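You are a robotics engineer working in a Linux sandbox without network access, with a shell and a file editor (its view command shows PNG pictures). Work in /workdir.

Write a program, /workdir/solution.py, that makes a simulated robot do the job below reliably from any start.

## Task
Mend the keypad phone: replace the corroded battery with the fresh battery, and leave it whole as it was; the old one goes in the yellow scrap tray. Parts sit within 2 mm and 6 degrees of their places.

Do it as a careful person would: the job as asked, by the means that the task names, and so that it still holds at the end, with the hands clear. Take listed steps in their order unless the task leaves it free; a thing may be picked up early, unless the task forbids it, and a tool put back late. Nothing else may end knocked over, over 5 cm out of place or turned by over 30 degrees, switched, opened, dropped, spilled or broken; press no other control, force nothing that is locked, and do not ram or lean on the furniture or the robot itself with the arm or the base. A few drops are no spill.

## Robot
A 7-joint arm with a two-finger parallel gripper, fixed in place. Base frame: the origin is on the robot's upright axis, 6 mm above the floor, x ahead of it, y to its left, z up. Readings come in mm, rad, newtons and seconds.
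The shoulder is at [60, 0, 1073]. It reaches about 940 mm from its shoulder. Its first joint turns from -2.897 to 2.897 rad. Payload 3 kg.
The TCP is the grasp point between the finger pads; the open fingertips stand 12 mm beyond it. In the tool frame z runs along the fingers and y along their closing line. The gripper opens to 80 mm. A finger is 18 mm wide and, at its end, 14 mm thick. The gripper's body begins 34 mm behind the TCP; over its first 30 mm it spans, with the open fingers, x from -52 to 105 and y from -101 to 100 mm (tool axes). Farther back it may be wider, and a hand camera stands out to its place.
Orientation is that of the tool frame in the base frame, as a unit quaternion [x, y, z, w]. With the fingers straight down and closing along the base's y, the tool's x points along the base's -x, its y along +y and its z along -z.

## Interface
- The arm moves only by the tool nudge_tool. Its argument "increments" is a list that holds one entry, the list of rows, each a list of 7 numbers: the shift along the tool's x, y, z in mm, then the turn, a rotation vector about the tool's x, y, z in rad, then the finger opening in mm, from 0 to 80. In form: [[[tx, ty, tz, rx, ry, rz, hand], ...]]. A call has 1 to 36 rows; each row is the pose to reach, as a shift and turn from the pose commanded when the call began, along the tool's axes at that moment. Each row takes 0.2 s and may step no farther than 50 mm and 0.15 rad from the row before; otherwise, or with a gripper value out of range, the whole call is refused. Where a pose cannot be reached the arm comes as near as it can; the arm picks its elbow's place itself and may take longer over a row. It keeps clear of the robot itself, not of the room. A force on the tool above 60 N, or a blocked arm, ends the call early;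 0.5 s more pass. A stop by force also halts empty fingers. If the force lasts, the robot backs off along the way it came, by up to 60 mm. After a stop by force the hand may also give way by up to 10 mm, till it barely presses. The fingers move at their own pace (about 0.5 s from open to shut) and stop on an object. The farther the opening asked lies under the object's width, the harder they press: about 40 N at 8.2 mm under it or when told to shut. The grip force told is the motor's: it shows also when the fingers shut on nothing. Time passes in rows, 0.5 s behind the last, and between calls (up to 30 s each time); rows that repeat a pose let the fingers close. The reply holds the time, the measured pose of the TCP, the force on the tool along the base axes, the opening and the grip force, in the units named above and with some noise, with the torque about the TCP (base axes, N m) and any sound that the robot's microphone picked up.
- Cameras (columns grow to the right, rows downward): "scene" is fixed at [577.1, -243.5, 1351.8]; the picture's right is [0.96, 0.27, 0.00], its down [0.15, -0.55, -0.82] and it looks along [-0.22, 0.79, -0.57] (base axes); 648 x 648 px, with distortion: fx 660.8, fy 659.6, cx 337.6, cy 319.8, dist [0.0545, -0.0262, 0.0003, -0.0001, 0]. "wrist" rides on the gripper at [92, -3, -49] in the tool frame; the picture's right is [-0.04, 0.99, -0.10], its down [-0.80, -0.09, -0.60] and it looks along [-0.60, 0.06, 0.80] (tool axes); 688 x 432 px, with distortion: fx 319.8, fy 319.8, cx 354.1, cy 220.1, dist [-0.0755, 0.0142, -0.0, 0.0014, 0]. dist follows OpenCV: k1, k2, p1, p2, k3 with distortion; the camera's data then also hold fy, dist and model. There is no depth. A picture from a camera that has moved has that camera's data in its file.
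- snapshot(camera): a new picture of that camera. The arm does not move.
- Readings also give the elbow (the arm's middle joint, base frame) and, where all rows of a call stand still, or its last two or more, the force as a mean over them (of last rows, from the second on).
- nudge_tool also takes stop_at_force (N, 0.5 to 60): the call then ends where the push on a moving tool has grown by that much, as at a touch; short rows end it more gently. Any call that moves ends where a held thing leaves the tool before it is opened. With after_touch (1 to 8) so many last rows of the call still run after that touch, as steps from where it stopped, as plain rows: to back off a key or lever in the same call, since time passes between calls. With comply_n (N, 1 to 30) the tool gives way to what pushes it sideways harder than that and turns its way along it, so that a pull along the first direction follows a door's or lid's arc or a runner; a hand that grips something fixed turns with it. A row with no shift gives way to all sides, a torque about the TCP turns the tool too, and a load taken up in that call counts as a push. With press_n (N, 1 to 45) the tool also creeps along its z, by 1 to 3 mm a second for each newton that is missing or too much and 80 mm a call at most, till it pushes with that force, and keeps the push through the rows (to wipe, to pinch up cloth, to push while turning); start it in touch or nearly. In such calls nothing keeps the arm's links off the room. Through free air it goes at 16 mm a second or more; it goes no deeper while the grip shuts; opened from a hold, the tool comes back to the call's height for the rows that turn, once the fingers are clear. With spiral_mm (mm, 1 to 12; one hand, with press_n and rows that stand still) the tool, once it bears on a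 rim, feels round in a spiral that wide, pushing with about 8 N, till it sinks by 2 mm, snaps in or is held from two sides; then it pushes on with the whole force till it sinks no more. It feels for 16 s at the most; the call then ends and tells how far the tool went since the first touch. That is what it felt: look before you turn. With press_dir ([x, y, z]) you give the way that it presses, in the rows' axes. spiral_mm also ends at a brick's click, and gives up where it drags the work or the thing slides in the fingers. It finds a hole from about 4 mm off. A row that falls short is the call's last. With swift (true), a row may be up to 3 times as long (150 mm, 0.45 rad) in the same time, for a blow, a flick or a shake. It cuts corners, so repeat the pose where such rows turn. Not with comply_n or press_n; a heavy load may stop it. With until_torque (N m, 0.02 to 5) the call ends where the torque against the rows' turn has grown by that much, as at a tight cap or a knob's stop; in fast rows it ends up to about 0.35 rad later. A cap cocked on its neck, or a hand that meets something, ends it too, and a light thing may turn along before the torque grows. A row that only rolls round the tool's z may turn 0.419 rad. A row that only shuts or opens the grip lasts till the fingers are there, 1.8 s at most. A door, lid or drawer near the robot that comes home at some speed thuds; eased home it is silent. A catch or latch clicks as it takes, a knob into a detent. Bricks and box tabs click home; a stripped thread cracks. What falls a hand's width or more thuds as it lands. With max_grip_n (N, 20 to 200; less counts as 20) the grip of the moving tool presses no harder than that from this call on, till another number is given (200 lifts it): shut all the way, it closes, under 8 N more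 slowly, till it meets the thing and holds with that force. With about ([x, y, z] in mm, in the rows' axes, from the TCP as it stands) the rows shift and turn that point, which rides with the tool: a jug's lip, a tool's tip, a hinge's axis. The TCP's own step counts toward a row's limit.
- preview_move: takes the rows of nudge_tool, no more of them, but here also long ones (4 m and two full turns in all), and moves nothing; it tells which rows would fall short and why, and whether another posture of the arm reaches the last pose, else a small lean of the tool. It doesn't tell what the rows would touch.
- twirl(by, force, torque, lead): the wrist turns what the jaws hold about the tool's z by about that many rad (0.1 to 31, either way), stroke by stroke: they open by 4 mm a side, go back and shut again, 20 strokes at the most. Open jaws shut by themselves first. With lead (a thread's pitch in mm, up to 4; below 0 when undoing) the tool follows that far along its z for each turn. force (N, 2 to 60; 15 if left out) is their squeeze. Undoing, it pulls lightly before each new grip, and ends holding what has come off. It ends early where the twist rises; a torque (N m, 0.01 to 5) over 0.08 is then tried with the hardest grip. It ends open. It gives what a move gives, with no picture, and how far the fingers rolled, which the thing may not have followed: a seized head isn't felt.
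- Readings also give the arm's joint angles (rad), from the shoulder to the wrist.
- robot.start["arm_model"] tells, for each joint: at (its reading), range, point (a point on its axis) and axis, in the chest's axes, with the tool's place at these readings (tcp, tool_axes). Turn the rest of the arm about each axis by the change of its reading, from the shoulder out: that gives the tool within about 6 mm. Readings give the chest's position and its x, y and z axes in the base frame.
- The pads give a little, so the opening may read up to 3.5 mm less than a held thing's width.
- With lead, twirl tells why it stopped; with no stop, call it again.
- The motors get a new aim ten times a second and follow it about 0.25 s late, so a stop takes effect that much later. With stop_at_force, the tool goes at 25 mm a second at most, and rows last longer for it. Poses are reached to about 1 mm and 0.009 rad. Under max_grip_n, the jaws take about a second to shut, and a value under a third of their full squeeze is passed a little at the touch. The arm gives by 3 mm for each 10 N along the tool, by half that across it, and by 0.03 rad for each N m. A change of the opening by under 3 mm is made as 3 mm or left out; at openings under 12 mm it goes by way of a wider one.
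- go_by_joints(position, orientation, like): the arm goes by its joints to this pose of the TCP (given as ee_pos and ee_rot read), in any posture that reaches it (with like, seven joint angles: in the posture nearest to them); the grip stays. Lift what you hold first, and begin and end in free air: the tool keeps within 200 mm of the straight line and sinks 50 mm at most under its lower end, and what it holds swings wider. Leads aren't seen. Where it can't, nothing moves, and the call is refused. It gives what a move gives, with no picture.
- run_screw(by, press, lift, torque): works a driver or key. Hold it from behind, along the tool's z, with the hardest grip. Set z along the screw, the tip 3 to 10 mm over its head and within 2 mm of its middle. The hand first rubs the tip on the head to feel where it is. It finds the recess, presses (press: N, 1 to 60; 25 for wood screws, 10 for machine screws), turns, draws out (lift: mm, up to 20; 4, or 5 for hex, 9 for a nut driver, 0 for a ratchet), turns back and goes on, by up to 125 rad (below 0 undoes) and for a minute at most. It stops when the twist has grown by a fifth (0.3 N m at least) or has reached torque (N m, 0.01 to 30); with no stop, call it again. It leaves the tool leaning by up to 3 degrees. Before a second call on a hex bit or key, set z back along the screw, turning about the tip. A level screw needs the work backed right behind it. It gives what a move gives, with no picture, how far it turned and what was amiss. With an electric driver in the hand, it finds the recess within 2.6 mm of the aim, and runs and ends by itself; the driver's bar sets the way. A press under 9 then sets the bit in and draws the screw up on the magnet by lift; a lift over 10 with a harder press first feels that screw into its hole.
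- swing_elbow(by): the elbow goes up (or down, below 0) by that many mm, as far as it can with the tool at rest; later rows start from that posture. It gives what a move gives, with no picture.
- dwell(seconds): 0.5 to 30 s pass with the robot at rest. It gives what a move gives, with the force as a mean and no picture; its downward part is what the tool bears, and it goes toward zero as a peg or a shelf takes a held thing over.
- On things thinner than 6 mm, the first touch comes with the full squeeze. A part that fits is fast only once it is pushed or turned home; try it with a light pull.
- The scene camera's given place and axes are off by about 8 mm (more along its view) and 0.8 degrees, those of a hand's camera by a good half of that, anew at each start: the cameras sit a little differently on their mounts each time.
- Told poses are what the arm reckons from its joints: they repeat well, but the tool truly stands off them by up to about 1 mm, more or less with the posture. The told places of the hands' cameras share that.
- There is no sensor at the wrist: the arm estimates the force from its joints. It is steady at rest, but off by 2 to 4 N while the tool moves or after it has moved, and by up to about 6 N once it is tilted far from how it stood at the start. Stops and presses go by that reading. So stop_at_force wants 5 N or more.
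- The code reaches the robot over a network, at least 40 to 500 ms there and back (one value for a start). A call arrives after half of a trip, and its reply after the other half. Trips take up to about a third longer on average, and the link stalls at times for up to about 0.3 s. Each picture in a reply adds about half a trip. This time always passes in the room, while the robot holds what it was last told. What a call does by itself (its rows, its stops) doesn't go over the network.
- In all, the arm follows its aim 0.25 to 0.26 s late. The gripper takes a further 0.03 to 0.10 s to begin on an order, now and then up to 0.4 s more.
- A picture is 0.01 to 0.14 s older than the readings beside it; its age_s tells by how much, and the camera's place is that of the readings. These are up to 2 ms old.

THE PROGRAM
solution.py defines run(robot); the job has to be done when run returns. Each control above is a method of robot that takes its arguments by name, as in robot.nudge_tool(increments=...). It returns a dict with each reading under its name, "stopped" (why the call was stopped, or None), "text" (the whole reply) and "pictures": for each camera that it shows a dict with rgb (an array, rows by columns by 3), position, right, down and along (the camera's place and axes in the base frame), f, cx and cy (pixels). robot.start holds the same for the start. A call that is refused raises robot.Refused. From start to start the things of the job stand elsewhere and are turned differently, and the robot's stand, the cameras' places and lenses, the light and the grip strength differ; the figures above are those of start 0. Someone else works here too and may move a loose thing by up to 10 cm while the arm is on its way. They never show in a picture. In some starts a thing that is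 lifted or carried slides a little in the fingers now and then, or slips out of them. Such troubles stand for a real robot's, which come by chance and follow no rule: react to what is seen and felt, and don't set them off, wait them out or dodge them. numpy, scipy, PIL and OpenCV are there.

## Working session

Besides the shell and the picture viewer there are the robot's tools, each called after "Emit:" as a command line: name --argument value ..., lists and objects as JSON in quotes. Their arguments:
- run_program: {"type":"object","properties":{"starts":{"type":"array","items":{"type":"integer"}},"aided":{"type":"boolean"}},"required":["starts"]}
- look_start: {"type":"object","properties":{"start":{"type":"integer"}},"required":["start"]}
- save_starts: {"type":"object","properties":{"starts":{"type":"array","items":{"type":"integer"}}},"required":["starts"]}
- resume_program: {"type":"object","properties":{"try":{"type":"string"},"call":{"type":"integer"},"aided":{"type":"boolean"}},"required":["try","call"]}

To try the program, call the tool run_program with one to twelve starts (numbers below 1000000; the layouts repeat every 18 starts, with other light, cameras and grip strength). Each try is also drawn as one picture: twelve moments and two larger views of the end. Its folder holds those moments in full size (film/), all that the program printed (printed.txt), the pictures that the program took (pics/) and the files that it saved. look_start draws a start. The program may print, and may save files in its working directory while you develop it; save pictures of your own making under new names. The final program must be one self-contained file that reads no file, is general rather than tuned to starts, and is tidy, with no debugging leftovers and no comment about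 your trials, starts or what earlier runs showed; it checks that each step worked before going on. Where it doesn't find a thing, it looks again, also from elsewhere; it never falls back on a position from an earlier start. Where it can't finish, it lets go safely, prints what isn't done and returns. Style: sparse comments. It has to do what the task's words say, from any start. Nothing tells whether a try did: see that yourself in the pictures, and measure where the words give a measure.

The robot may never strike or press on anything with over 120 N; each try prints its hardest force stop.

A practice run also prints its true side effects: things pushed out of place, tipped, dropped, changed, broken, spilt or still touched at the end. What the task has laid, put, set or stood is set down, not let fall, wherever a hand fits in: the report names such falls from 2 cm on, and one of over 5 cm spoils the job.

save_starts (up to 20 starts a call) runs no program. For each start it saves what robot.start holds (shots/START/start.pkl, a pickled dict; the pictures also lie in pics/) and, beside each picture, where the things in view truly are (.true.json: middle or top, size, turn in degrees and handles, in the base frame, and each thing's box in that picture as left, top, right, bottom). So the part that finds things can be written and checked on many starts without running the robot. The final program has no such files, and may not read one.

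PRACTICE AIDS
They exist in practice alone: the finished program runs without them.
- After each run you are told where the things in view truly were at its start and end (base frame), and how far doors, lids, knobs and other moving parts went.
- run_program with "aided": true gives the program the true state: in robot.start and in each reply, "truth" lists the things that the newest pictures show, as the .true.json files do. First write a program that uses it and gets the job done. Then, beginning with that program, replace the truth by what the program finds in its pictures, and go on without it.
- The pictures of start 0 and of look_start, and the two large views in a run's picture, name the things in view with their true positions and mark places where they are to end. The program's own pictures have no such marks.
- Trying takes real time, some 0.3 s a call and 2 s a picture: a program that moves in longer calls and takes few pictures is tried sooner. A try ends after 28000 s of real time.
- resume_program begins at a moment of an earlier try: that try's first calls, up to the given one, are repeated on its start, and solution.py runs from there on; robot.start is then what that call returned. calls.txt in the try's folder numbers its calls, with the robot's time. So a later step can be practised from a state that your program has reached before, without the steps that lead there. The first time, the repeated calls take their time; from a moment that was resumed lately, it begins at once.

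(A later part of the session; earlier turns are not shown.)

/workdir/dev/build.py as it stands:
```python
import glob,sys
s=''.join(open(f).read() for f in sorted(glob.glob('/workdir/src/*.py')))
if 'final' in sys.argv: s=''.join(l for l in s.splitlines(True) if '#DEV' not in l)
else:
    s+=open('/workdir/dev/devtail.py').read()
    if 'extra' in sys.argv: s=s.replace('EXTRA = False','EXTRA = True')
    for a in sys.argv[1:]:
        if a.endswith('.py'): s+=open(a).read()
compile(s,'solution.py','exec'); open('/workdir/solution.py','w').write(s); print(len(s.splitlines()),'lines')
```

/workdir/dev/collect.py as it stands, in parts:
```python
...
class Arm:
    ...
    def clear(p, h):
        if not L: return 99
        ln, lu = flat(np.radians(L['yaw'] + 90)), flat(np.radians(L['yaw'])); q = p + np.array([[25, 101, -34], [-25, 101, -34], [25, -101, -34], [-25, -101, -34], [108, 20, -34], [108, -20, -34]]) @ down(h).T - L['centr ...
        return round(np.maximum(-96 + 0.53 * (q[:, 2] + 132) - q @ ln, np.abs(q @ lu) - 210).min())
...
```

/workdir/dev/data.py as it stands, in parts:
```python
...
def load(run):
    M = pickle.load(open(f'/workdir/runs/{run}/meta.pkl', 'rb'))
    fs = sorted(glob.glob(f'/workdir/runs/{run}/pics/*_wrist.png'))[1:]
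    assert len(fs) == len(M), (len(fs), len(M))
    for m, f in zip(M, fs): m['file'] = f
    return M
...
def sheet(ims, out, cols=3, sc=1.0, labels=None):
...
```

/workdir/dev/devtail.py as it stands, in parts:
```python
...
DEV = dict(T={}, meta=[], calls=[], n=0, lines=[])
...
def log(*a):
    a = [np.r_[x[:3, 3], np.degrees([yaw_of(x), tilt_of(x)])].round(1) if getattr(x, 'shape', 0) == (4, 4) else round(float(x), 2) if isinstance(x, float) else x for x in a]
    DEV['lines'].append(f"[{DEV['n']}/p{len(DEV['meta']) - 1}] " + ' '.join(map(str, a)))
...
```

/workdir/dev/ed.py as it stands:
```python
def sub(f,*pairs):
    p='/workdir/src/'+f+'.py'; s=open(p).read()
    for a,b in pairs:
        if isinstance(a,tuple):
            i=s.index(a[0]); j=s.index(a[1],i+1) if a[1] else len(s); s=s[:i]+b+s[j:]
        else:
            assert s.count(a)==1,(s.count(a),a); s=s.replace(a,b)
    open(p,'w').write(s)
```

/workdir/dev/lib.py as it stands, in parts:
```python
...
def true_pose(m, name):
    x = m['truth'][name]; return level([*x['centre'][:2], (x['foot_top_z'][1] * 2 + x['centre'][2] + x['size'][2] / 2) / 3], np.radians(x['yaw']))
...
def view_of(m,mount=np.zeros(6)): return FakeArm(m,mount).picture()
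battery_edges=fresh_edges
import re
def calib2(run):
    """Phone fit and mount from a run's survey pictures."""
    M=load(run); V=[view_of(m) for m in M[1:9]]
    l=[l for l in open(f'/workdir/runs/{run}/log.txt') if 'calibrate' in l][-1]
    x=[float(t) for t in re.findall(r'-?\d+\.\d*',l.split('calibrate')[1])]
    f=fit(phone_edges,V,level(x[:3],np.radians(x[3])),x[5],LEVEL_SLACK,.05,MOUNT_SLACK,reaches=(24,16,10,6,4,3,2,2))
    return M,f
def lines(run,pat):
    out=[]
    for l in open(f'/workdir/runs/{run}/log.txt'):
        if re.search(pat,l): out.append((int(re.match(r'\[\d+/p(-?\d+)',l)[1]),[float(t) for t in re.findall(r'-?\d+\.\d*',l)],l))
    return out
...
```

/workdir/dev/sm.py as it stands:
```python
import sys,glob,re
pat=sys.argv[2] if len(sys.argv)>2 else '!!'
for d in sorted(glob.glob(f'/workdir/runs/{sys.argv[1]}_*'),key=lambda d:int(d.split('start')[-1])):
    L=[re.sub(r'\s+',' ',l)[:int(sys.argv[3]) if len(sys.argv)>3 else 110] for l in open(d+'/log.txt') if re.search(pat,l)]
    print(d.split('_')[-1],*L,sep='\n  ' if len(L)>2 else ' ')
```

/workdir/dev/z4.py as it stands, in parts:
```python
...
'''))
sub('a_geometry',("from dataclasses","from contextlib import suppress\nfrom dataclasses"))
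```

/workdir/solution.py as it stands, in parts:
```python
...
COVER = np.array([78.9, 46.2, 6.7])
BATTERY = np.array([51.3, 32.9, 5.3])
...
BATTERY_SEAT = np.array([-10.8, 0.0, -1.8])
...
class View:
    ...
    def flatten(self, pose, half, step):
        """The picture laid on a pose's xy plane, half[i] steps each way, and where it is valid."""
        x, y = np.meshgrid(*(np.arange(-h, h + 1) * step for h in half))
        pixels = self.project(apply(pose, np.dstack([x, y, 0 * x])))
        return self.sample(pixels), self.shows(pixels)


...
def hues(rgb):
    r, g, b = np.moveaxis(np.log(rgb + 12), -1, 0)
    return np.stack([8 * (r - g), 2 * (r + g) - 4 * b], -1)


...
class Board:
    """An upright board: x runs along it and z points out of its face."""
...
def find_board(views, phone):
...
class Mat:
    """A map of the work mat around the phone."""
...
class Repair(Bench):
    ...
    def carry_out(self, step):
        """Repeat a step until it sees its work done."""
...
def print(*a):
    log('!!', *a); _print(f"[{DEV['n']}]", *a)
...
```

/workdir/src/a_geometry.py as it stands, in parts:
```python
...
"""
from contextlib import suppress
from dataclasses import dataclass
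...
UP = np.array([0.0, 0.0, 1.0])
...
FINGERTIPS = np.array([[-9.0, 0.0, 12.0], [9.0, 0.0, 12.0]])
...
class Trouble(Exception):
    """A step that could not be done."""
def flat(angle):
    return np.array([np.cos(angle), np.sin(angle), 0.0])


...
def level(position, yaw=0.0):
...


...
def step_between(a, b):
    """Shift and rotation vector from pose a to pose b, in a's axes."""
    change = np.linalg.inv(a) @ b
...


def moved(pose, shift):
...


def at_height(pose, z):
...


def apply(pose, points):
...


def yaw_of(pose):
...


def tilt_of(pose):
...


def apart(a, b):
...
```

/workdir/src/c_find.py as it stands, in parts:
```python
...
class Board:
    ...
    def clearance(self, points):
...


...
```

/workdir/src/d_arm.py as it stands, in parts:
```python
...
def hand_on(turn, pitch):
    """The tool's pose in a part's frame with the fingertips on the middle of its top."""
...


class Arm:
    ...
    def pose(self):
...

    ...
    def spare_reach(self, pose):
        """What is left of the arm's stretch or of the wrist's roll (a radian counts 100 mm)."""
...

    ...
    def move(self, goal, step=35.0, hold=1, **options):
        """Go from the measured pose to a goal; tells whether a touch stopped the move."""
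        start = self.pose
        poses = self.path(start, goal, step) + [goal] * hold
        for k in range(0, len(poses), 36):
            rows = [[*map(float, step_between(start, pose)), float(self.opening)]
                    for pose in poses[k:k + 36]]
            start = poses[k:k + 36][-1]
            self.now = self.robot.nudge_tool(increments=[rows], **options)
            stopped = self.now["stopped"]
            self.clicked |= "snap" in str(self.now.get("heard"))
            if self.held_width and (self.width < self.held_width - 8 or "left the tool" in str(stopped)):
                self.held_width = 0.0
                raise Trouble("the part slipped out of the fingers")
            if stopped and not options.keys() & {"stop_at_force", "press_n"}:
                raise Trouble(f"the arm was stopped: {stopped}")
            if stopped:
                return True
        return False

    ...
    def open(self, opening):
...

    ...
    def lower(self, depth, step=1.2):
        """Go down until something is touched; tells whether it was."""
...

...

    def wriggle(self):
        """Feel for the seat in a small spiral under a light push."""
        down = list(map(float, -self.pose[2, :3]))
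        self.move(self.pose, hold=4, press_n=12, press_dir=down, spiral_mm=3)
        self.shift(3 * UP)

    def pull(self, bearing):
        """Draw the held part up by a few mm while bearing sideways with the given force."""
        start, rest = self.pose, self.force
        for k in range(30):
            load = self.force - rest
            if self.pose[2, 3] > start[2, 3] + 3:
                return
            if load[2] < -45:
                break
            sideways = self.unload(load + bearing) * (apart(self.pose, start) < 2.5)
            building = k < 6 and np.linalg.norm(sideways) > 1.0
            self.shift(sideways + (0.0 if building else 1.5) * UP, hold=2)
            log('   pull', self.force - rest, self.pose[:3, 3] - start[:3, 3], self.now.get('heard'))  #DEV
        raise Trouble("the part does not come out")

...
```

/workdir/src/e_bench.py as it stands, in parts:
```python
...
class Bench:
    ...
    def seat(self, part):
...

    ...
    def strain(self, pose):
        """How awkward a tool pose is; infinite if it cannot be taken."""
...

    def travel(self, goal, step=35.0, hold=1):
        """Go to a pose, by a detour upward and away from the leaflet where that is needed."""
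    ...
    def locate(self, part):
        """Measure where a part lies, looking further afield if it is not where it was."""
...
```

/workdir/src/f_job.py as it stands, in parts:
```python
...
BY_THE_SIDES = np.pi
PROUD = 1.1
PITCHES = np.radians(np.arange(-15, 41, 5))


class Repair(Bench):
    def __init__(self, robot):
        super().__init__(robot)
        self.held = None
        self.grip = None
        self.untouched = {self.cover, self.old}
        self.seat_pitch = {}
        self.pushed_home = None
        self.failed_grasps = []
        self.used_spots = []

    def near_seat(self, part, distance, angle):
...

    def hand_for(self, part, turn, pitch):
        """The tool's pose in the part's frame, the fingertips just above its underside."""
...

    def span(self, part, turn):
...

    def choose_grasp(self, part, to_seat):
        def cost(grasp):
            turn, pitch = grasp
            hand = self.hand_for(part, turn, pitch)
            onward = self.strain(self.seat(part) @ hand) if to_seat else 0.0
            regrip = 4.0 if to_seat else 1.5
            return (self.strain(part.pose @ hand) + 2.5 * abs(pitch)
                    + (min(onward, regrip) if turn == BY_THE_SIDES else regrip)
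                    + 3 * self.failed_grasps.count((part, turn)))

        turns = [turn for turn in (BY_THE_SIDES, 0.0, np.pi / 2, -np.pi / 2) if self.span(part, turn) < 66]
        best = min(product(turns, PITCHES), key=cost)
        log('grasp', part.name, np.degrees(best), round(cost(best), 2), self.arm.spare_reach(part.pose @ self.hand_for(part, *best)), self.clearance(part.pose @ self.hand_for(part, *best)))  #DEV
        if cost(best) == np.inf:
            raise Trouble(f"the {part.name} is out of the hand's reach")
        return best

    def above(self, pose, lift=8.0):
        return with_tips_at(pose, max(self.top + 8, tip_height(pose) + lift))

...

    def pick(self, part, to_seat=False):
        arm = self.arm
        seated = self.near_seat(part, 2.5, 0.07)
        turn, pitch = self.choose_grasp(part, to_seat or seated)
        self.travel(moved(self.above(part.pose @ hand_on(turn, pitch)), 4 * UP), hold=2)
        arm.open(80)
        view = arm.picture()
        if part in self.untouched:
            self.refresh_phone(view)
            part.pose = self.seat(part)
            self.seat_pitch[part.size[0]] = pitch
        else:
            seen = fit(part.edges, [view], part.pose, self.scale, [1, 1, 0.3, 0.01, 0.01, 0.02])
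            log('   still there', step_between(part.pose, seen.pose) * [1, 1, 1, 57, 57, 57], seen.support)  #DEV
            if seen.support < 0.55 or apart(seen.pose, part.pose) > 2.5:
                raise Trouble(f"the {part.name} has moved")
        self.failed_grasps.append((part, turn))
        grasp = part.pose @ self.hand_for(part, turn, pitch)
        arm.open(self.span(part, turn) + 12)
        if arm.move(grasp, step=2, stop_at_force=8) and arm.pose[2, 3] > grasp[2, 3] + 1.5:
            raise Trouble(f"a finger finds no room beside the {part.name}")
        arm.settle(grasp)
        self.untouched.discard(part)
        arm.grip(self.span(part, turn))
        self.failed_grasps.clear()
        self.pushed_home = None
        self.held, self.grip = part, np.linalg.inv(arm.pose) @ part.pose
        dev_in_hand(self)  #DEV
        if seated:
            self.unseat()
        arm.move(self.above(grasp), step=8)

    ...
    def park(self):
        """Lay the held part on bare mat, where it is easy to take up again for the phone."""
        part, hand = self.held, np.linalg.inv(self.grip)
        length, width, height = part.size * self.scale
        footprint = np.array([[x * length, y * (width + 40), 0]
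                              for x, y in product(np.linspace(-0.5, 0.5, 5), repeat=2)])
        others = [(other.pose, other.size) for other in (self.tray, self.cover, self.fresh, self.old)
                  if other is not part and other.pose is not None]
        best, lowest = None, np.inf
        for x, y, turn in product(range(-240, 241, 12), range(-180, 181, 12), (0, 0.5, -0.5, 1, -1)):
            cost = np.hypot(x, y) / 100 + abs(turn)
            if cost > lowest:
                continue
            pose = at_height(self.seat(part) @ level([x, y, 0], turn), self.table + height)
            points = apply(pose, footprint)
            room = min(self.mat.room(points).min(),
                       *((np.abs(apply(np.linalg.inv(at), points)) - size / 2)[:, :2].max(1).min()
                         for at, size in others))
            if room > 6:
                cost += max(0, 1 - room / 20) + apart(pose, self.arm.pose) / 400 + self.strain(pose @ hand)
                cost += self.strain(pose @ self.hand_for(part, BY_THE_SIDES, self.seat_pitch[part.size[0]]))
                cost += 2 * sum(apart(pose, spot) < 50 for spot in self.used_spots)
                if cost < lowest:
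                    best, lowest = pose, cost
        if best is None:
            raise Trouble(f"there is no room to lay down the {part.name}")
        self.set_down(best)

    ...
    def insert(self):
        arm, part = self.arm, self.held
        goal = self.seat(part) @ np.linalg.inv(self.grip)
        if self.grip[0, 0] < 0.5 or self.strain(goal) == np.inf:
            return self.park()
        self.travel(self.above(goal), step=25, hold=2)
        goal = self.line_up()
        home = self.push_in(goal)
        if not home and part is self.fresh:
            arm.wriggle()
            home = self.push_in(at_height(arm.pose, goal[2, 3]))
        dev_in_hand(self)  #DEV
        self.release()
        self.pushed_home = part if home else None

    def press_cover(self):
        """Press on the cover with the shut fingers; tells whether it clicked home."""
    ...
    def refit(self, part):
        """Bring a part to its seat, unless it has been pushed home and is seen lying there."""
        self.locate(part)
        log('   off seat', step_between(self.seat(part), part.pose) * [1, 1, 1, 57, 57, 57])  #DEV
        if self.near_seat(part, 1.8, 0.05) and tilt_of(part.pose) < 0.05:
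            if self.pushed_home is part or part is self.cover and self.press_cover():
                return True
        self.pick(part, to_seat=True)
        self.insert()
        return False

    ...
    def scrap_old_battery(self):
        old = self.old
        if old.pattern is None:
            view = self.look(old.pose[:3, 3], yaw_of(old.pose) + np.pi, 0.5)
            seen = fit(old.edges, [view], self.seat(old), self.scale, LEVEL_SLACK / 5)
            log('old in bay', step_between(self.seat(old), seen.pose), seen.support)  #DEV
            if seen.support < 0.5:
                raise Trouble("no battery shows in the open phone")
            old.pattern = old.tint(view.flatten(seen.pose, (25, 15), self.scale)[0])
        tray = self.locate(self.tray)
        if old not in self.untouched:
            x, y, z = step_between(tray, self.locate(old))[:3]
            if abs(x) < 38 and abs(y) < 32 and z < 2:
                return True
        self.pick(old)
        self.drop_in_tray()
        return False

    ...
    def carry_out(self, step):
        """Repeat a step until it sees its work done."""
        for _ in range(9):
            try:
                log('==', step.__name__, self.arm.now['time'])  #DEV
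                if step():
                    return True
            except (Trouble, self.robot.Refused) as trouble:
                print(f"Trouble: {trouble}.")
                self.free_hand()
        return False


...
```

Emit:
resume_program --try "024_start35" --call 169 --aided true

```text
start 35: the program ran to its end; ended at 268 s after 17 calls; force stops 0; side effects: the hand isn't clear of bc cover; picture: runs/025_start35/film.png
truly, at the start (base frame, mm): fresh battery middle [254.0, 745.0, 757.0], turned 133.0 degrees; red keypad phone middle [381.0, 610.0, 763.0], turned -40.0 degrees; battery cover middle [370.0, 619.0, 766.0], turned -40.0 degrees; scrap top [504.0, 475.0, 743.0], turned -45.0 degrees; yellow scrap tray middle [504.0, 475.0, 752.0], turned -45.0 degrees
truly, at the end (base frame, mm): fresh battery middle [373.0, 617.0, 765.0], turned -40.0 degrees; red keypad phone middle [381.0, 610.0, 763.0], turned -40.0 degrees; battery cover middle [331.0, 490.0, 743.0], turned -40.0 degrees; corroded battery middle [502.0, 477.0, 746.0], turned -50.0 degrees; scrap top [504.0, 475.0, 743.0], turned -45.0 degrees; yellow scrap tray middle [504.0, 475.0, 752.0], turned -45.0 degrees; battery rest middle [250.0, 746.0, 747.0], turned -53.0 degrees; leaflet middle [566.0, 745.0, 872.0], turned -25.0 degrees
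[0] True stopped in row 11: the force on the tool changed by as much as was asked; the commanded pose now lies on the row's line, as far along as the tool got [360.7, 522.0, 758.0]
[0] [-0.56 -1.68  4.28] [360.2, 521.9, 757.9]
[0] [ 0.18 -0.37  4.21] [355.0, 516.3, 758.1]
[0] [1.13 0.02 5.57] [350.2, 510.0, 758.0]
[0] [ 0.13 -0.2   4.87] [344.7, 503.7, 758.0]
[0] [([347.0, 507.0, 743.0], -40.0)]
[0] False None [345.1, 503.5, 758.2]
[0] [-1.43 -3.25 15.19] [344.9, 504.3, 757.9]
[0] [ 0.26  0.78 13.7 ] [340.7, 499.6, 757.7]
[0] [ 1.45  0.85 12.09] [335.3, 493.1, 757.7]
[0] [ 1.86  0.96 11.74] [329.9, 487.1, 758.2]
[0] [([331.0, 490.0, 743.0], -40.0)]
```

```bash
cd /workdir/dev && cat > z5.py <<'E'
from ed import sub
sub('d_arm',
 ('''            self.clicked |= "snap" in str(self.now.get("heard"))
''','''            for sound in re.findall("snap|pop", str(self.now.get("heard"))):
                self.clicked = sound == "snap"
'''),
 (('    def wriggle(self):','    def pull'),'''    def bear_down(self, force, shift=np.zeros(3), **options):
        """Keep up a downward push while moving sideways or feeling round in a spiral."""
        down = list(map(float, -self.pose[2, :3]))
        step = max(2.0, np.linalg.norm(shift) / 30)
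        self.shift(shift, step=step, hold=4, press_n=force, press_dir=down, **options)
        self.shift(force / 4 * UP)

'''))
sub('a_geometry',("from contextlib","import re\nfrom contextlib"))
sub('f_job',
 ("PROUD = 1.1\n","PROUD = 1.1\nAWKWARD = 20.0\n"),
 ("arm.wriggle()","arm.bear_down(12, spiral_mm=3)"),
 (("    def choose_grasp(","    def above("),'''    def in_tray(self, part):
        if self.tray.pose is None:
            return False
        x, y, z = step_between(self.tray.pose, part.pose)[:3]
        return abs(x) < 48 and abs(y) < 36 and z < 4

    def room(self, part, points):
        """How far each point is from everything on the mat but this part."""
        room = self.mat.room(points)
        for other in (self.tray, self.cover, self.fresh, self.old):
            if other is not part and other.pose is not None:
                outside = np.abs(apply(np.linalg.inv(other.pose), points)) - other.size / 2
                room = np.minimum(room, outside[:, :2].max(1))
        return room

    def footprint(self, part, pose, margin=0.0):
        grid = np.array(list(product(np.linspace(-0.5, 0.5, 5), np.linspace(-0.5, 0.5, 5), [0])))
        return apply(pose, grid * (part.size * self.scale + [0, 2 * margin, 0]))

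    def grasp_turns(self, part):
        return [turn for turn in (BY_THE_SIDES, 0.0, np.pi / 2, -np.pi / 2) if self.span(part, turn) < 66]

    def choose_grasp(self, part, to_seat):
        """The cost, turn and pitch of the handiest grasp."""
        def cost(turn, pitch):
            hand = self.hand_for(part, turn, pitch)
            onward = self.strain(self.seat(part) @ hand) if to_seat else 0.0
            regrip = 4.0 if to_seat else 1.5
            tips = apply(part.pose @ hand, [tip + [0, side * (self.span(part, turn) / 2 + out), 0]
                                            for tip, side, out in product(FINGERTIPS, (-1, 1), (6, 20))])
            cramped = ((self.room(part, tips) < 2) & (tips[:, 2] < self.table + 8)).any()
            return (self.strain(part.pose @ hand) + 2.5 * abs(pitch) + AWKWARD * cramped
                    + (min(onward, regrip) if turn == BY_THE_SIDES else regrip)
                    + 3 * self.failed_turns.count(turn))

        best = min((cost(*grasp), *grasp) for grasp in product(self.grasp_turns(part), PITCHES))
        log('grasp', part.name, np.degrees(best[1:]), round(best[0], 2), self.arm.spare_reach(part.pose @ self.hand_for(part, *best[1:])), self.clearance(part.pose @ self.hand_for(part, *best[1:])))  #DEV
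        return best

'''),
 ("self.failed_grasps = []","self.failed_turns = []"),
 ("self.failed_grasps.append((part, turn))","self.failed_turns.append(turn)"),
 ("self.failed_grasps.clear()","self.failed_turns.clear()"),
 ('''    def pick(self, part, to_seat=False):
        arm = self.arm
        seated = self.near_seat(part, 2.5, 0.07)
        turn, pitch = self.choose_grasp(part, to_seat or seated)
''','''    def slide_clear(self, part):
        """Draw a part out onto open mat with the shut fingers resting on it."""
        arm, lying = self.arm, level(part.pose[:3, 3], yaw_of(part.pose))
        on_mat = at_height(lying, self.table + part.size[2] * self.scale)

        def way_cost(shift):
            end = moved(on_mat, shift)
            swept = np.vstack([self.footprint(part, moved(on_mat, t * shift)) for t in (0.25, 0.5, 0.75)])
            room = self.room(part, self.footprint(part, end, FINGER_ROOM)).min()
            strains = [self.strain(end @ self.hand_for(part, turn, 0.0)) for turn in self.grasp_turns(part)]
            return (np.linalg.norm(shift) / 60 * (1 + 6 * np.mean(self.room(part, swept) < 1))
                    + 5 * (room < 5) + max(0, 1 - room / 15) + min(5, *strains))

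        shift = min((distance * flat(angle) for distance in range(20, 141, 15)
                     for angle in np.arange(16) * np.pi / 8), key=way_cost)

        def hand_cost(turn, pitch):
            strains = [self.strain(pose @ hand_on(turn, pitch)) for pose in (lying, moved(on_mat, shift))]
            return sum(strains) + 2.5 * abs(pitch) + abs(np.sin(turn)) + 0.2 * np.cos(turn)

        cost, *hand = min((hand_cost(*hand), *hand)
                          for hand in product(np.arange(12) * np.pi / 6, np.arange(-1, 5) / 4))
        log('slide', part.name, shift @ lying[:3, :3], way_cost(shift), cost, np.degrees(hand))  #DEV
        if cost == np.inf:
            raise Trouble(f"the {part.name} is out of the hand's reach")
        touch = lying @ hand_on(*hand)
        self.travel(self.above(touch, lift=20))
        arm.open(0)
        if arm.lower(arm.pose[2, 3] - touch[2, 3] + 7):
            log('   touch', arm.pose[:3, 3] - touch[:3, 3])  #DEV
            arm.bear_down(7, shift)
        arm.move(self.above(arm.pose), step=12)

    def plan_pick(self, part, to_seat, seated):
        cost, turn, pitch = self.choose_grasp(part, to_seat or seated)
        for _ in range(2):
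            handy = cost < AWKWARD and tilt_of(part.pose) < 0.2 and len(self.failed_turns) < 2
            if handy or seated or self.in_tray(part):
                break
            self.failed_turns.clear()
            self.slide_clear(part)
            self.locate(part)
            cost, turn, pitch = self.choose_grasp(part, to_seat)
        if cost == np.inf:
            raise Trouble(f"the {part.name} is out of the hand's reach")
        return turn, pitch

    def pick(self, part, to_seat=False):
        arm = self.arm
        seated = self.near_seat(part, 2.5, 0.07)
        turn, pitch = self.plan_pick(part, to_seat, seated)
'''),
 ("            arm.bear_down(7, shift)\n","            arm.bear_down(7, shift)\n            part.pose = moved(on_mat, shift)\n"),
 ("AWKWARD = 20.0\n","AWKWARD = 20.0\nFINGER_ROOM = 20.0\n"),
 (("        length, width, height = part.size","        best, lowest = None"),'''        regrasp = self.hand_for(part, BY_THE_SIDES, self.seat_pitch[part.size[0]])
        height = self.table + part.size[2] * self.scale
'''),
 (("            pose = at_height(self.seat(part) @ level([x, y, 0], turn)","            if room > 6"),'''            pose = at_height(self.seat(part) @ level([x, y, 0], turn), height)
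            room = self.room(part, self.footprint(part, pose, FINGER_ROOM)).min()
'''),
 ("""                cost += max(0, 1 - room / 20) + apart(pose, self.arm.pose) / 400 + self.strain(pose @ hand)
                cost += self.strain(pose @ self.hand_for(part, BY_THE_SIDES, self.seat_pitch[part.size[0]]))
""","""                cost += max(0, 1 - room / 20) + apart(pose, self.arm.pose) / 400
                cost += self.strain(pose @ hand) + self.strain(pose @ regrasp)
"""),
 ('''        if self.near_seat(part, 1.8, 0.05) and tilt_of(part.pose) < 0.05:
            if self.pushed_home is part or part is self.cover and self.press_cover():
                return True
''','''        if self.pushed_home is part and self.near_seat(part, 1.5, 0.05) and tilt_of(part.pose) < 0.05:
            return True
        if part is self.cover and self.near_seat(part, 1.1, 0.025) and self.press_cover():
            self.pushed_home = part
            return False
'''),
 ('''        tray = self.locate(self.tray)
        if old not in self.untouched:
            x, y, z = step_between(tray, self.locate(old))[:3]
            if abs(x) < 38 and abs(y) < 32 and z < 2:
                return True
''','''        self.locate(self.tray)
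        if old not in self.untouched:
            self.locate(old)
            if self.in_tray(old):
                return True
'''),
 ("for _ in range(9):","for _ in range(12):"),
)
E
python3 z5.py && python3 build.py
```

```text
1421 lines
```

Emit:
run_program --starts '[32,33,35,36]' --aided true

```text
start 32: the program ran to its end; ended at 214 s after 169 calls; force stops 0; side effects: none; picture: runs/026_start32/film.png
truly, at the start (base frame, mm): fresh battery middle [297.0, 745.0, 765.0], turned -73.0 degrees; red keypad phone middle [418.0, 579.0, 774.0], turned -52.0 degrees; battery cover middle [409.0, 590.0, 777.0], turned -52.0 degrees; scrap top [526.0, 422.0, 752.0], turned -65.0 degrees; yellow scrap tray middle [526.0, 422.0, 761.0], turned -65.0 degrees; eye cup middle [596.0, 219.0, 758.0], turned -78.0 degrees
truly, at the end (base frame, mm): red keypad phone middle [418.0, 579.0, 774.0], turned -52.0 degrees; battery cover middle [409.0, 590.0, 777.0], turned -51.0 degrees; corroded battery middle [525.0, 423.0, 755.0], turned -40.0 degrees; scrap top [526.0, 422.0, 752.0], turned -65.0 degrees; yellow scrap tray middle [526.0, 422.0, 761.0], turned -65.0 degrees; battery rest middle [298.0, 741.0, 756.0], turned -73.0 degrees; leaflet middle [626.0, 665.0, 881.0], turned -51.0 degrees
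[169] The phone is mended.
calls 169 pics 42 cpu 8

start 33: the program ran to its end; ended at 239 s after 186 calls; force stops 0; side effects: none; picture: runs/026_start33/film.png
truly, at the start (base frame, mm): fresh battery middle [259.0, 680.0, 757.0], turned 152.0 degrees; red keypad phone middle [406.0, 608.0, 765.0], turned -48.0 degrees; battery cover middle [396.0, 619.0, 768.0], turned -48.0 degrees; scrap top [533.0, 435.0, 744.0], turned -31.0 degrees; battery rest middle [260.0, 682.0, 747.0], turned -55.0 degrees
truly, at the end (base frame, mm): red keypad phone middle [406.0, 608.0, 765.0], turned -48.0 degrees; battery cover middle [396.0, 619.0, 768.0], turned -49.0 degrees; corroded battery middle [532.0, 436.0, 746.0], turned -60.0 degrees; scrap top [533.0, 435.0, 744.0], turned -31.0 degrees; battery rest middle [260.0, 682.0, 747.0], turned -55.0 degrees; yellow scrap tray middle [533.0, 435.0, 752.0], turned -31.0 degrees; leaflet middle [533.0, 806.0, 873.0], turned -30.0 degrees
[186] The phone is mended.
calls 186 pics 42 cpu 7

start 35: the program ran to its end; ended at 292 s after 205 calls; force stops 0; side effects: none; picture: runs/026_start35/film.png
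truly, at the start (base frame, mm): fresh battery middle [254.0, 745.0, 757.0], turned 133.0 degrees; red keypad phone middle [381.0, 610.0, 763.0], turned -40.0 degrees; battery cover middle [370.0, 619.0, 766.0], turned -40.0 degrees; scrap top [504.0, 475.0, 743.0], turned -45.0 degrees; yellow scrap tray middle [504.0, 475.0, 752.0], turned -45.0 degrees
truly, at the end (base frame, mm): red keypad phone middle [381.0, 610.0, 763.0], turned -40.0 degrees; battery cover middle [370.0, 619.0, 766.0], turned -40.0 degrees; corroded battery middle [502.0, 478.0, 746.0], turned -50.0 degrees; scrap top [504.0, 475.0, 743.0], turned -45.0 degrees; battery rest middle [250.0, 746.0, 747.0], turned -53.0 degrees; yellow scrap tray middle [504.0, 475.0, 752.0], turned -45.0 degrees; leaflet middle [566.0, 745.0, 872.0], turned -25.0 degrees
[205] The phone is mended.
calls 205 pics 46 cpu 9

start 36: the program ran to its end; ended at 307 s after 235 calls; force stops 1, the hardest at 60 N; side effects: none; picture: runs/026_start36/film.png
truly, at the start (base frame, mm): fresh battery middle [299.0, 505.0, 753.0], turned -53.0 degrees; red keypad phone middle [436.0, 491.0, 758.0], turned -52.0 degrees; battery cover middle [427.0, 502.0, 762.0], turned -52.0 degrees; scrap top [570.0, 325.0, 738.0], turned -47.0 degrees; battery rest middle [300.0, 500.0, 742.0], turned -54.0 degrees
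truly, at the end (base frame, mm): red keypad phone middle [436.0, 491.0, 758.0], turned -52.0 degrees; battery cover middle [427.0, 502.0, 762.0], turned -52.0 degrees; corroded battery middle [568.0, 328.0, 741.0], turned -50.0 degrees; scrap top [570.0, 325.0, 738.0], turned -47.0 degrees; battery rest middle [299.0, 501.0, 742.0], turned -54.0 degrees; yellow scrap tray middle [570.0, 325.0, 747.0], turned -47.0 degrees; leaflet middle [662.0, 529.0, 867.0], turned -48.0 degrees; eye cup middle [557.0, 110.0, 744.0], turned -101.0 degrees
[99] Trouble: the part slipped out of the fingers.
[235] The phone is mended.
calls 235 pics 53 cpu 11
```

```bash
cd /workdir/dev && python3 sm.py 026 'slide|touch|located cover|grasp cover|!!' 125
```

```text
start32
  [19/p8] grasp cover [180. 0.] 0.0 112.82 40.63 
  [47/p13] located cover [325.1 523.2 756.6 -51.6 0. ] ('truth', [0.1, 0.2, 0.6], -52.0, 0) 
  [122/p34] located cover [325.1 523.1 756.8 -51.5 0. ] ('truth', [0.1, 0.1, 0.8], -52.0, 0) 
  [122/p34] grasp cover [180. 0.] 0.04 207.07 15.98 
  [167/p40] located cover [409.3 590.4 781.3 -51.4 0. ] ('truth', [0.3, 0.4, 0.3], -51.0, 0) 
  [169/p41] !! The phone is mended. 
start33
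  [19/p8] grasp cover [180. 0.] 0.0 93.53 40.69 
  [46/p13] located cover [315.3 547.8 747.6 -48.4 0. ] ('truth', [0.3, -0.2, 0.6], -48.0, 0) 
  [137/p34] located cover [315.3 547.6 747.8 -48.4 0. ] ('truth', [0.3, -0.4, 0.8], -48.0, 0) 
  [137/p34] grasp cover [180. 0.] 0.01 187.98 16.67 
  [184/p40] located cover [396.2 618.7 772. -48.5 0. ] ('truth', [0.2, -0.3, -0.0], -49.0, 0) 
  [186/p41] !! The phone is mended. 
start35
  [19/p8] grasp cover [180. 0.] 0.0 104.88 28.52 
  [47/p13] located cover [301.3 537.5 746.5 -39.6 0. ] ('truth', [0.3, -0.5, 0.5], -40.0, 0) 
  [161/p38] located cover [301.3 537.4 746.4 -39.7 0. ] ('truth', [0.3, -0.6, 0.4], -40.0, 0) 
  [161/p38] grasp cover [180. 0.] 0.0 202.28 18.33 
  [203/p44] located cover [370.2 619. 769.7 -40.1 0. ] ('truth', [0.2, 0.0, 0.7], -40.0, 0) 
  [205/p45] !! The phone is mended. 
start36
  [19/p8] grasp cover [180. 0.] 0.0 174.13 28.45 
  [47/p13] located cover [356.9 416.8 741.9 -51.5 0. ] ('truth', [-1.1, -0.2, 0.9], -52.0, 0) 
  [99/p26] !! Trouble: the part slipped out of the fingers. 
  [107/p29] slide fresh battery [-53.93 95.87 0. ] 1.86 0.77 [120. 0.] 
  [110/p29] touch [-0.21 0.65 -0.53] 
  [185/p45] located cover [356.8 416.8 741.9 -51.6 0. ] ('truth', [-1.2, -0.2, 0.9], -52.0, 0) 
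  [185/p45] grasp cover [180. 0.] 0.0 230.82 17.01 
  [233/p51] located cover [426.4 502.2 765.5 -51.4 0. ] ('truth', [-0.6, 0.2, 0.5], -52.0, 0) 
  [235/p52] !! The phone is mended. 
```

```bash
cd /workdir/dev && grep -h '^\[1\(0[89]\|1[0-4]\)\]' ../runs/026_start36/moves.txt | cut -c1-270; grep -h 'passed its' ../runs/026_start36/moves.txt | cut -c1-250; grep 'located fresh\|grasp fresh' ../runs/026_start36/log.txt; python3 data.py 3 0.7 026_start36:27,28,30
cat > state.py <<'E'
"""state.py RUN steps 'python that sets part poses'  -> solution.py that resumes with the survey of RUN"""
from lib import *
import lib, pickle, sys, base64, zlib, os
lib.VERBOSE=False
run,first,extra=sys.argv[1],int(sys.argv[2]),sys.argv[3]
M,f=calib2(run); V=[view_of(m,f.mount) for m in M[1:9]]
board=find_board(V,f.pose[:3,3]); mat=Mat(V[:3],at_height(f.pose,f.pose[2,3]-31*f.scale)); mat.free=mat.free.astype(np.float32).round()
st=pickle.load(open('/workdir/shots/0/start.pkl','rb'))
cam=dict(M[1]['cam'],rgb=np.zeros((2,2,3)))
start={'arm_model':st['arm_model'],'chest position':st['chest position'],'pictures':{'wrist':cam},'ee_pos':M[1]['pos'],'ee_rot':M[1]['quat']}
L=lines(run,'old in bay'); pat=None
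if L:
    v=view_of(M[L[0][0]],f.mount); pat=hues(v.flatten(f.pose@level(BATTERY_SEAT*f.scale),(25,15),f.scale)[0])
P={n:true_pose(M[-1],t) for n,t in dict(tray='yellow scrap tray',fresh='fresh battery',cover='battery cover',old='corroded battery').items() if t in M[-1]['truth']}
def plain(x): return {k:plain(v) for k,v in x.items()} if isinstance(x,dict) else x.tolist() if hasattr(x,'tolist') else x
S=plain(dict(start=start,pose=f.pose,scale=f.scale,mount=f.mount,board=board.__dict__,mat=mat.__dict__,pat=pat,P=P))
open('tmp_state.py','w').write(f'''
import base64, zlib
def _run(robot):
    S = pickle.loads(zlib.decompress(base64.b64decode({base64.b64encode(zlib.compress(pickle.dumps(S)))!r})))
    robot.start = S['start']; r = Repair(robot); r.arm.now = robot.now = robot.r.dwell(seconds=0.5); r.arm.opening = r.arm.width
    A = np.array
    r.phone.pose, r.scale, r.arm.mount = A(S['pose']), S['scale'], A(S['mount'])
    r.board = Board(A(S['board']['pose']), S['board']['half_width']); r.mat = Mat.__new__(Mat); r.mat.__dict__ = {{k: A(v) for k, v in S['mat'].items()}}
    if S['pat']: r.old.pattern = A(S['pat'], np.float32)
    for n, p in S['P'].items(): getattr(r, n).pose = A(p)
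    r.seat_pitch = {{COVER[0]: 0.0, BATTERY[0]: 0.0}}
    r.untouched = {{r.old}} if {first} < 1 else set()
    {extra}
    for step in [r.take_off_cover, r.scrap_old_battery, r.fit_fresh_battery, r.close_phone, r.stand_back][{first}:]:
        print(step.__name__, r.carry_out(step))
''')
os.system('python3 build.py tmp_state.py')
E
python3 state.py 024_start32 3 pass
```

```text
[108] t138.8 n9 [10.84, 13.438, 22.613, -0.002, 0.003, 1.05, 80.0] {} -> [318.1, 519.0, 786.5] F [2.2, -1.8, 0.4] w 79.6 g 0.0  
[109] t140.4 n3 [0.0, 0.0, 0.0, 0.0, 0.0, -0.0, 0.0] {} -> [318.1, 519.0, 786.6] F [2.21, -1.78, 0.47] w 0.0 g 20.3  
[110] t146.7 n30 [-0.099, 0.019, 35.566, 0.0, 0.0, 0.0, 0.0] {'stop_at_force': 7} -> [318.4, 520.1, 757.5] F [1.0, -0.1, 0.0] w 0.0 g 19.7  stopped in row 28: the force on the tool changed by as much as was asked; the commanded pose now lies on the row's line, as far al
[111] t150.4 n34 [-109.994, -1.112, -0.305, 0.0, 0.0, 0.0, 0.0] {'press_n': 7, 'press_dir': [-0.0027756601185200884, 0.0005375468480071297, 0.9999960033691602]} -> [337.1, 564.7, 746.0] F [1.0, -1.7, -0.8] w 0.0 g 0.1  stopped in row 15: the force on the tool passed its
[112] t151.4 n2 [0.0, 0.0, -1.75, 0.0, 0.0, 0.0, 0.0] {} -> [336.9, 564.5, 747.1] F [-0.4, -1.5, -0.5] w 0.0 g 0.0  
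[113] t153.0 n5 [0.064, 0.043, -38.535, 0.0, -0.0, -0.0, 0.0] {} -> [336.9, 565.0, 785.8] F [2.6, -1.4, -0.7] w 0.0 g 0.0  
[114] t154.7 n5 [-76.754, -17.875, -62.173, 0.002, 0.351, 0.0, 0.0] {} -> [382.2, 629.7, 847.8] F [0.0, -0.76, -0.02] w 0.0 g 0.0  
[111] t150.4 n34 [-109.994, -1.112, -0.305, 0.0, 0.0, 0.0, 0.0] {'press_n': 7, 'press_dir': [-0.0027756601185200884, 0.0005375468480071297, 0.9999960033691602]} -> [337.1, 564.7, 746.0] F [1.0, -1.7, -0.8] w 0.0 g 0.1  stopped in row 15: the force on
[89/p25] located fresh battery [297.7 504.5 755.3 -53.1   0. ] ('truth', [-1.3, -0.5, 0.3], -53.0, 0)
[89/p25] grasp fresh battery [180.   0.] 0.0 235.25 31.56
[107/p29] located fresh battery [318.6 519.4 746.  -51.9   0. ] ('truth', [-0.4, 0.4, 0.0], -52.0, 0)
[107/p29] grasp fresh battery [180.   0.] 20.0 211.18 22.3
[120/p32] located fresh battery [319.7 522.6 746.1 -52.2   0. ] ('truth', [-0.3, -0.4, 0.1], -52.0, 0)
[120/p32] grasp fresh battery [90.  5.] 4.22 159.48 20.56
[143/p36] located fresh battery [351.7 576.9 740.1 -51.    0. ] ('truth', [-0.3, -0.1, 1.1], -51.0, 0)
[143/p36] grasp fresh battery [180.   0.] 0.03 145.21 16.34
[179/p42] located fresh battery [428.7 499.4 763.9 -52.    0. ] ('truth', [-0.3, 0.4, -0.1], -52.0, 0)
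1436 lines
```

View /workdir/pics/m.png

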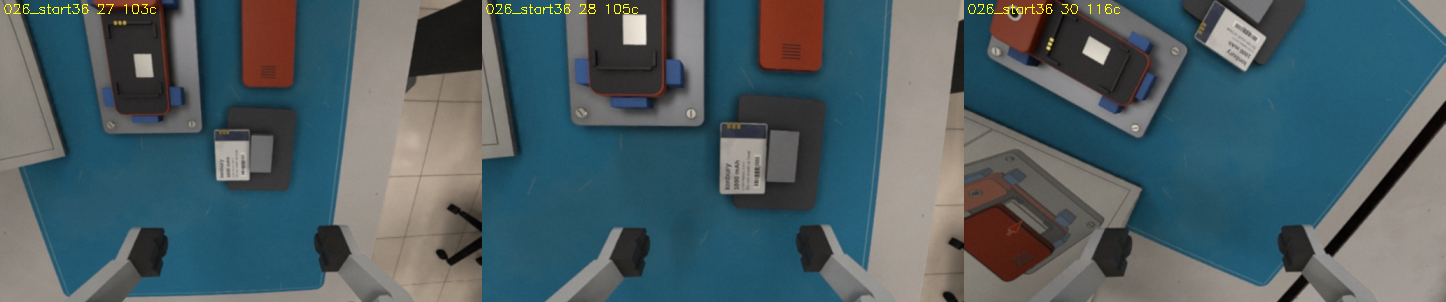

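Emit:
resume_program --try "024_start32" --call 151 --aided true

```text
start 32: the program ran to its end; ended at 975 s after 457 calls; force stops 2, the hardest at 60 N; side effects: none; picture: runs/027_start32/film.png
truly, at the start (base frame, mm): fresh battery middle [297.0, 745.0, 765.0], turned -73.0 degrees; red keypad phone middle [418.0, 579.0, 774.0], turned -52.0 degrees; battery cover middle [409.0, 590.0, 777.0], turned -52.0 degrees; scrap top [526.0, 422.0, 752.0], turned -65.0 degrees; yellow scrap tray middle [526.0, 422.0, 761.0], turned -65.0 degrees; eye cup middle [596.0, 219.0, 758.0], turned -78.0 degrees
truly, at the end (base frame, mm): fresh battery middle [411.0, 588.0, 776.0], turned -52.0 degrees; red keypad phone middle [418.0, 579.0, 774.0], turned -52.0 degrees; battery cover middle [360.0, 585.0, 764.0], turned -56.0 degrees; corroded battery middle [525.0, 424.0, 755.0], turned -40.0 degrees; scrap top [526.0, 422.0, 752.0], turned -65.0 degrees; battery rest middle [298.0, 741.0, 756.0], turned -73.0 degrees; yellow scrap tray middle [526.0, 422.0, 761.0], turned -65.0 degrees; leaflet middle [626.0, 665.0, 881.0], turned -51.0 degrees
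[37] Trouble: a finger finds no room beside the cover.
[76] Trouble: a finger finds no room beside the cover.
[118] Trouble: the cover is out of the hand's reach.
[160] Trouble: the cover is out of the hand's reach.
[203] Trouble: the cover has moved.
[244] Trouble: the cover is out of the hand's reach.
[286] Trouble: the cover is out of the hand's reach.
[319] Trouble: the cover is out of the hand's reach.
[352] Trouble: the cover is out of the hand's reach.
[386] Trouble: the cover is out of the hand's reach.
[419] Trouble: the cover is out of the hand's reach.
[453] Trouble: the cover is out of the hand's reach.
[454] close_phone False
[456] stand_back True
calls 456 pics 132 cpu 25
```

```bash
cd /workdir/dev && python3 sm.py 027 'slide|touch|located cover|grasp cover|!!' 110 | head -36; grep -h press_n ../runs/027_start32/moves.txt | head -4 | sed 's/{.*}//' | cut -c1-220; python3 - <<'E'
from data import *
import glob
fs=sorted(glob.glob('/workdir/runs/027_start32/pics/*_wrist.png')); print(len(fs))
fs=fs[-132:]
sheet([cv2.imread(fs[k])[...,::-1] for k in (1,4,7,11,14,129)],'/workdir/pics/m.png',3,0.7)
E
```

```text
start32
  [6/p2] located cover [363.5 565. 767.4 -51.6 29.2] ('truth', [-1.5, -1.0, -10.6], -52.0, 30) 
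  [6/p2] grasp cover [ 0. -15.] inf -29.88 -10.0 
  [6/p2] slide cover [ 5.79 -49.66 0. ] 1.38 -0.2 [180. 0.] 
  [9/p2] touch [-0.26 0.19 6.28] 
  [20/p5] located cover [367.6 568.6 768.7 -51.4 22.5] ('truth', [0.6, -0.4, -9.3], -52.0, 29) 
  [20/p5] grasp cover [180. 0.] 0.31 207.05 9.62 
  [20/p5] slide cover [-18.07 -62.44 0. ] 1.57 -0.2 [180. 0.] 
  [23/p5] touch [0.34 0.55 6.34] 
  [33/p8] located cover [367. 569.6 768.6 -51.5 21.2] ('truth', [0.0, 0.6, -9.4], -52.0, 29) 
  [33/p8] grasp cover [180. 0.] 0.2 204.2 12.2 
  [37/p9] !! Trouble: a finger finds no room beside the cover. 
  [45/p12] located cover [367.1 569.1 768.8 -51.4 22.7] ('truth', [0.1, 0.1, -9.2], -52.0, 29) 
  [45/p12] grasp cover [180. 0.] 3.32 206.67 9.35 
  [45/p12] slide cover [-17.99 -62.46 0. ] 1.57 -0.2 [180. 0.] 
  [48/p12] touch [-0.09 0.58 6. ] 
  [59/p15] located cover [367.4 568.3 768.1 -51.3 28.7] ('truth', [-0.6, -0.7, -11.9], -52.0, 32) 
  [59/p15] grasp cover [ 0. -15.] inf -31.81 -8.44 
  [59/p15] slide cover [-18.16 -62.41 0. ] 1.57 -0.2 [180. 0.] 
  [62/p15] touch [ 0.33 -0.03 7.88] 
  [72/p18] located cover [367.4 569.5 768.6 -51.8 19.2] ('truth', [0.4, 0.5, -9.4], -52.0, 29) 
  [72/p18] grasp cover [180. 0.] 0.05 199.33 15.8 
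  [76/p19] !! Trouble: a finger finds no room beside the cover. 
  [84/p22] located cover [367.2 569.2 769.1 -51.7 21.9] ('truth', [0.2, 0.2, -8.9], -52.0, 29) 
  [84/p22] grasp cover [180. 0.] 3.25 204.71 10.94 
  [84/p22] slide cover [-17.67 -62.55 0. ] 1.57 -0.2 [180. 0.] 
  [87/p22] touch [0.13 0.3 5.65] 
  [105/p29] located cover [366.6 570.3 769.7 -51.4 18. ] ('truth', [0.6, 0.3, -8.3], -51.0, 30) 
  [105/p29] grasp cover [180. 0.] 0.0 199.14 19.27 
  [105/p29] slide cover [-18. -62.46 0. ] 1.57 -0.2 [180. 0.] 
  [108/p29] touch [0.24 0.21 5.6 ] 
  [118/p32] located cover [362.2 567.9 767.2 -52.8 29.2] ('truth', [-0.8, -1.1, -10.8], -53.0, 30) 
  [118/p32] grasp cover [ 0. -15.] inf -27.67 -9.92 
  [118/p32] !! Trouble: the cover is out of the hand's reach. 
  [133/p39] located cover [362.2 567.8 767. -52.8 29.3] ('truth', [-0.8, -1.2, -11.0], -53.0, 30) 
  [133/p39] grasp cover [ 0. -15.] inf -27.45 -10.47 
[10] t213.0 n29 [5.608, 49.684, -0.099, -0.0, 0.0, 0.0, 0.0]  -> [331.4, 532.5, 761.0] F [5.61, 4.66, 7.0] w 0.0 g 41.3  
[24] t240.1 n35 [-17.983, 62.463, 0.107, -0.0, -0.0, -0.0, 0.0]  -> [311.1, 544.9, 760.8] F [7.62, 0.86, 6.33] w 0.0 g 32.5  
[49] t282.2 n35 [-17.703, 62.543, 0.076, -0.0, 0.0, -0.0, 0.0]  -> [310.9, 545.2, 760.7] F [7.83, -0.45, 7.06] w 0.0 g 32.9  
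[63] t308.9 n34 [-17.871, 62.495, 0.107, -0.0, 0.0, -0.0, 0.0]  -> [310.4, 544.0, 760.7] F [6.34, -1.98, 7.05] w 0.0 g 32.4  
133
```

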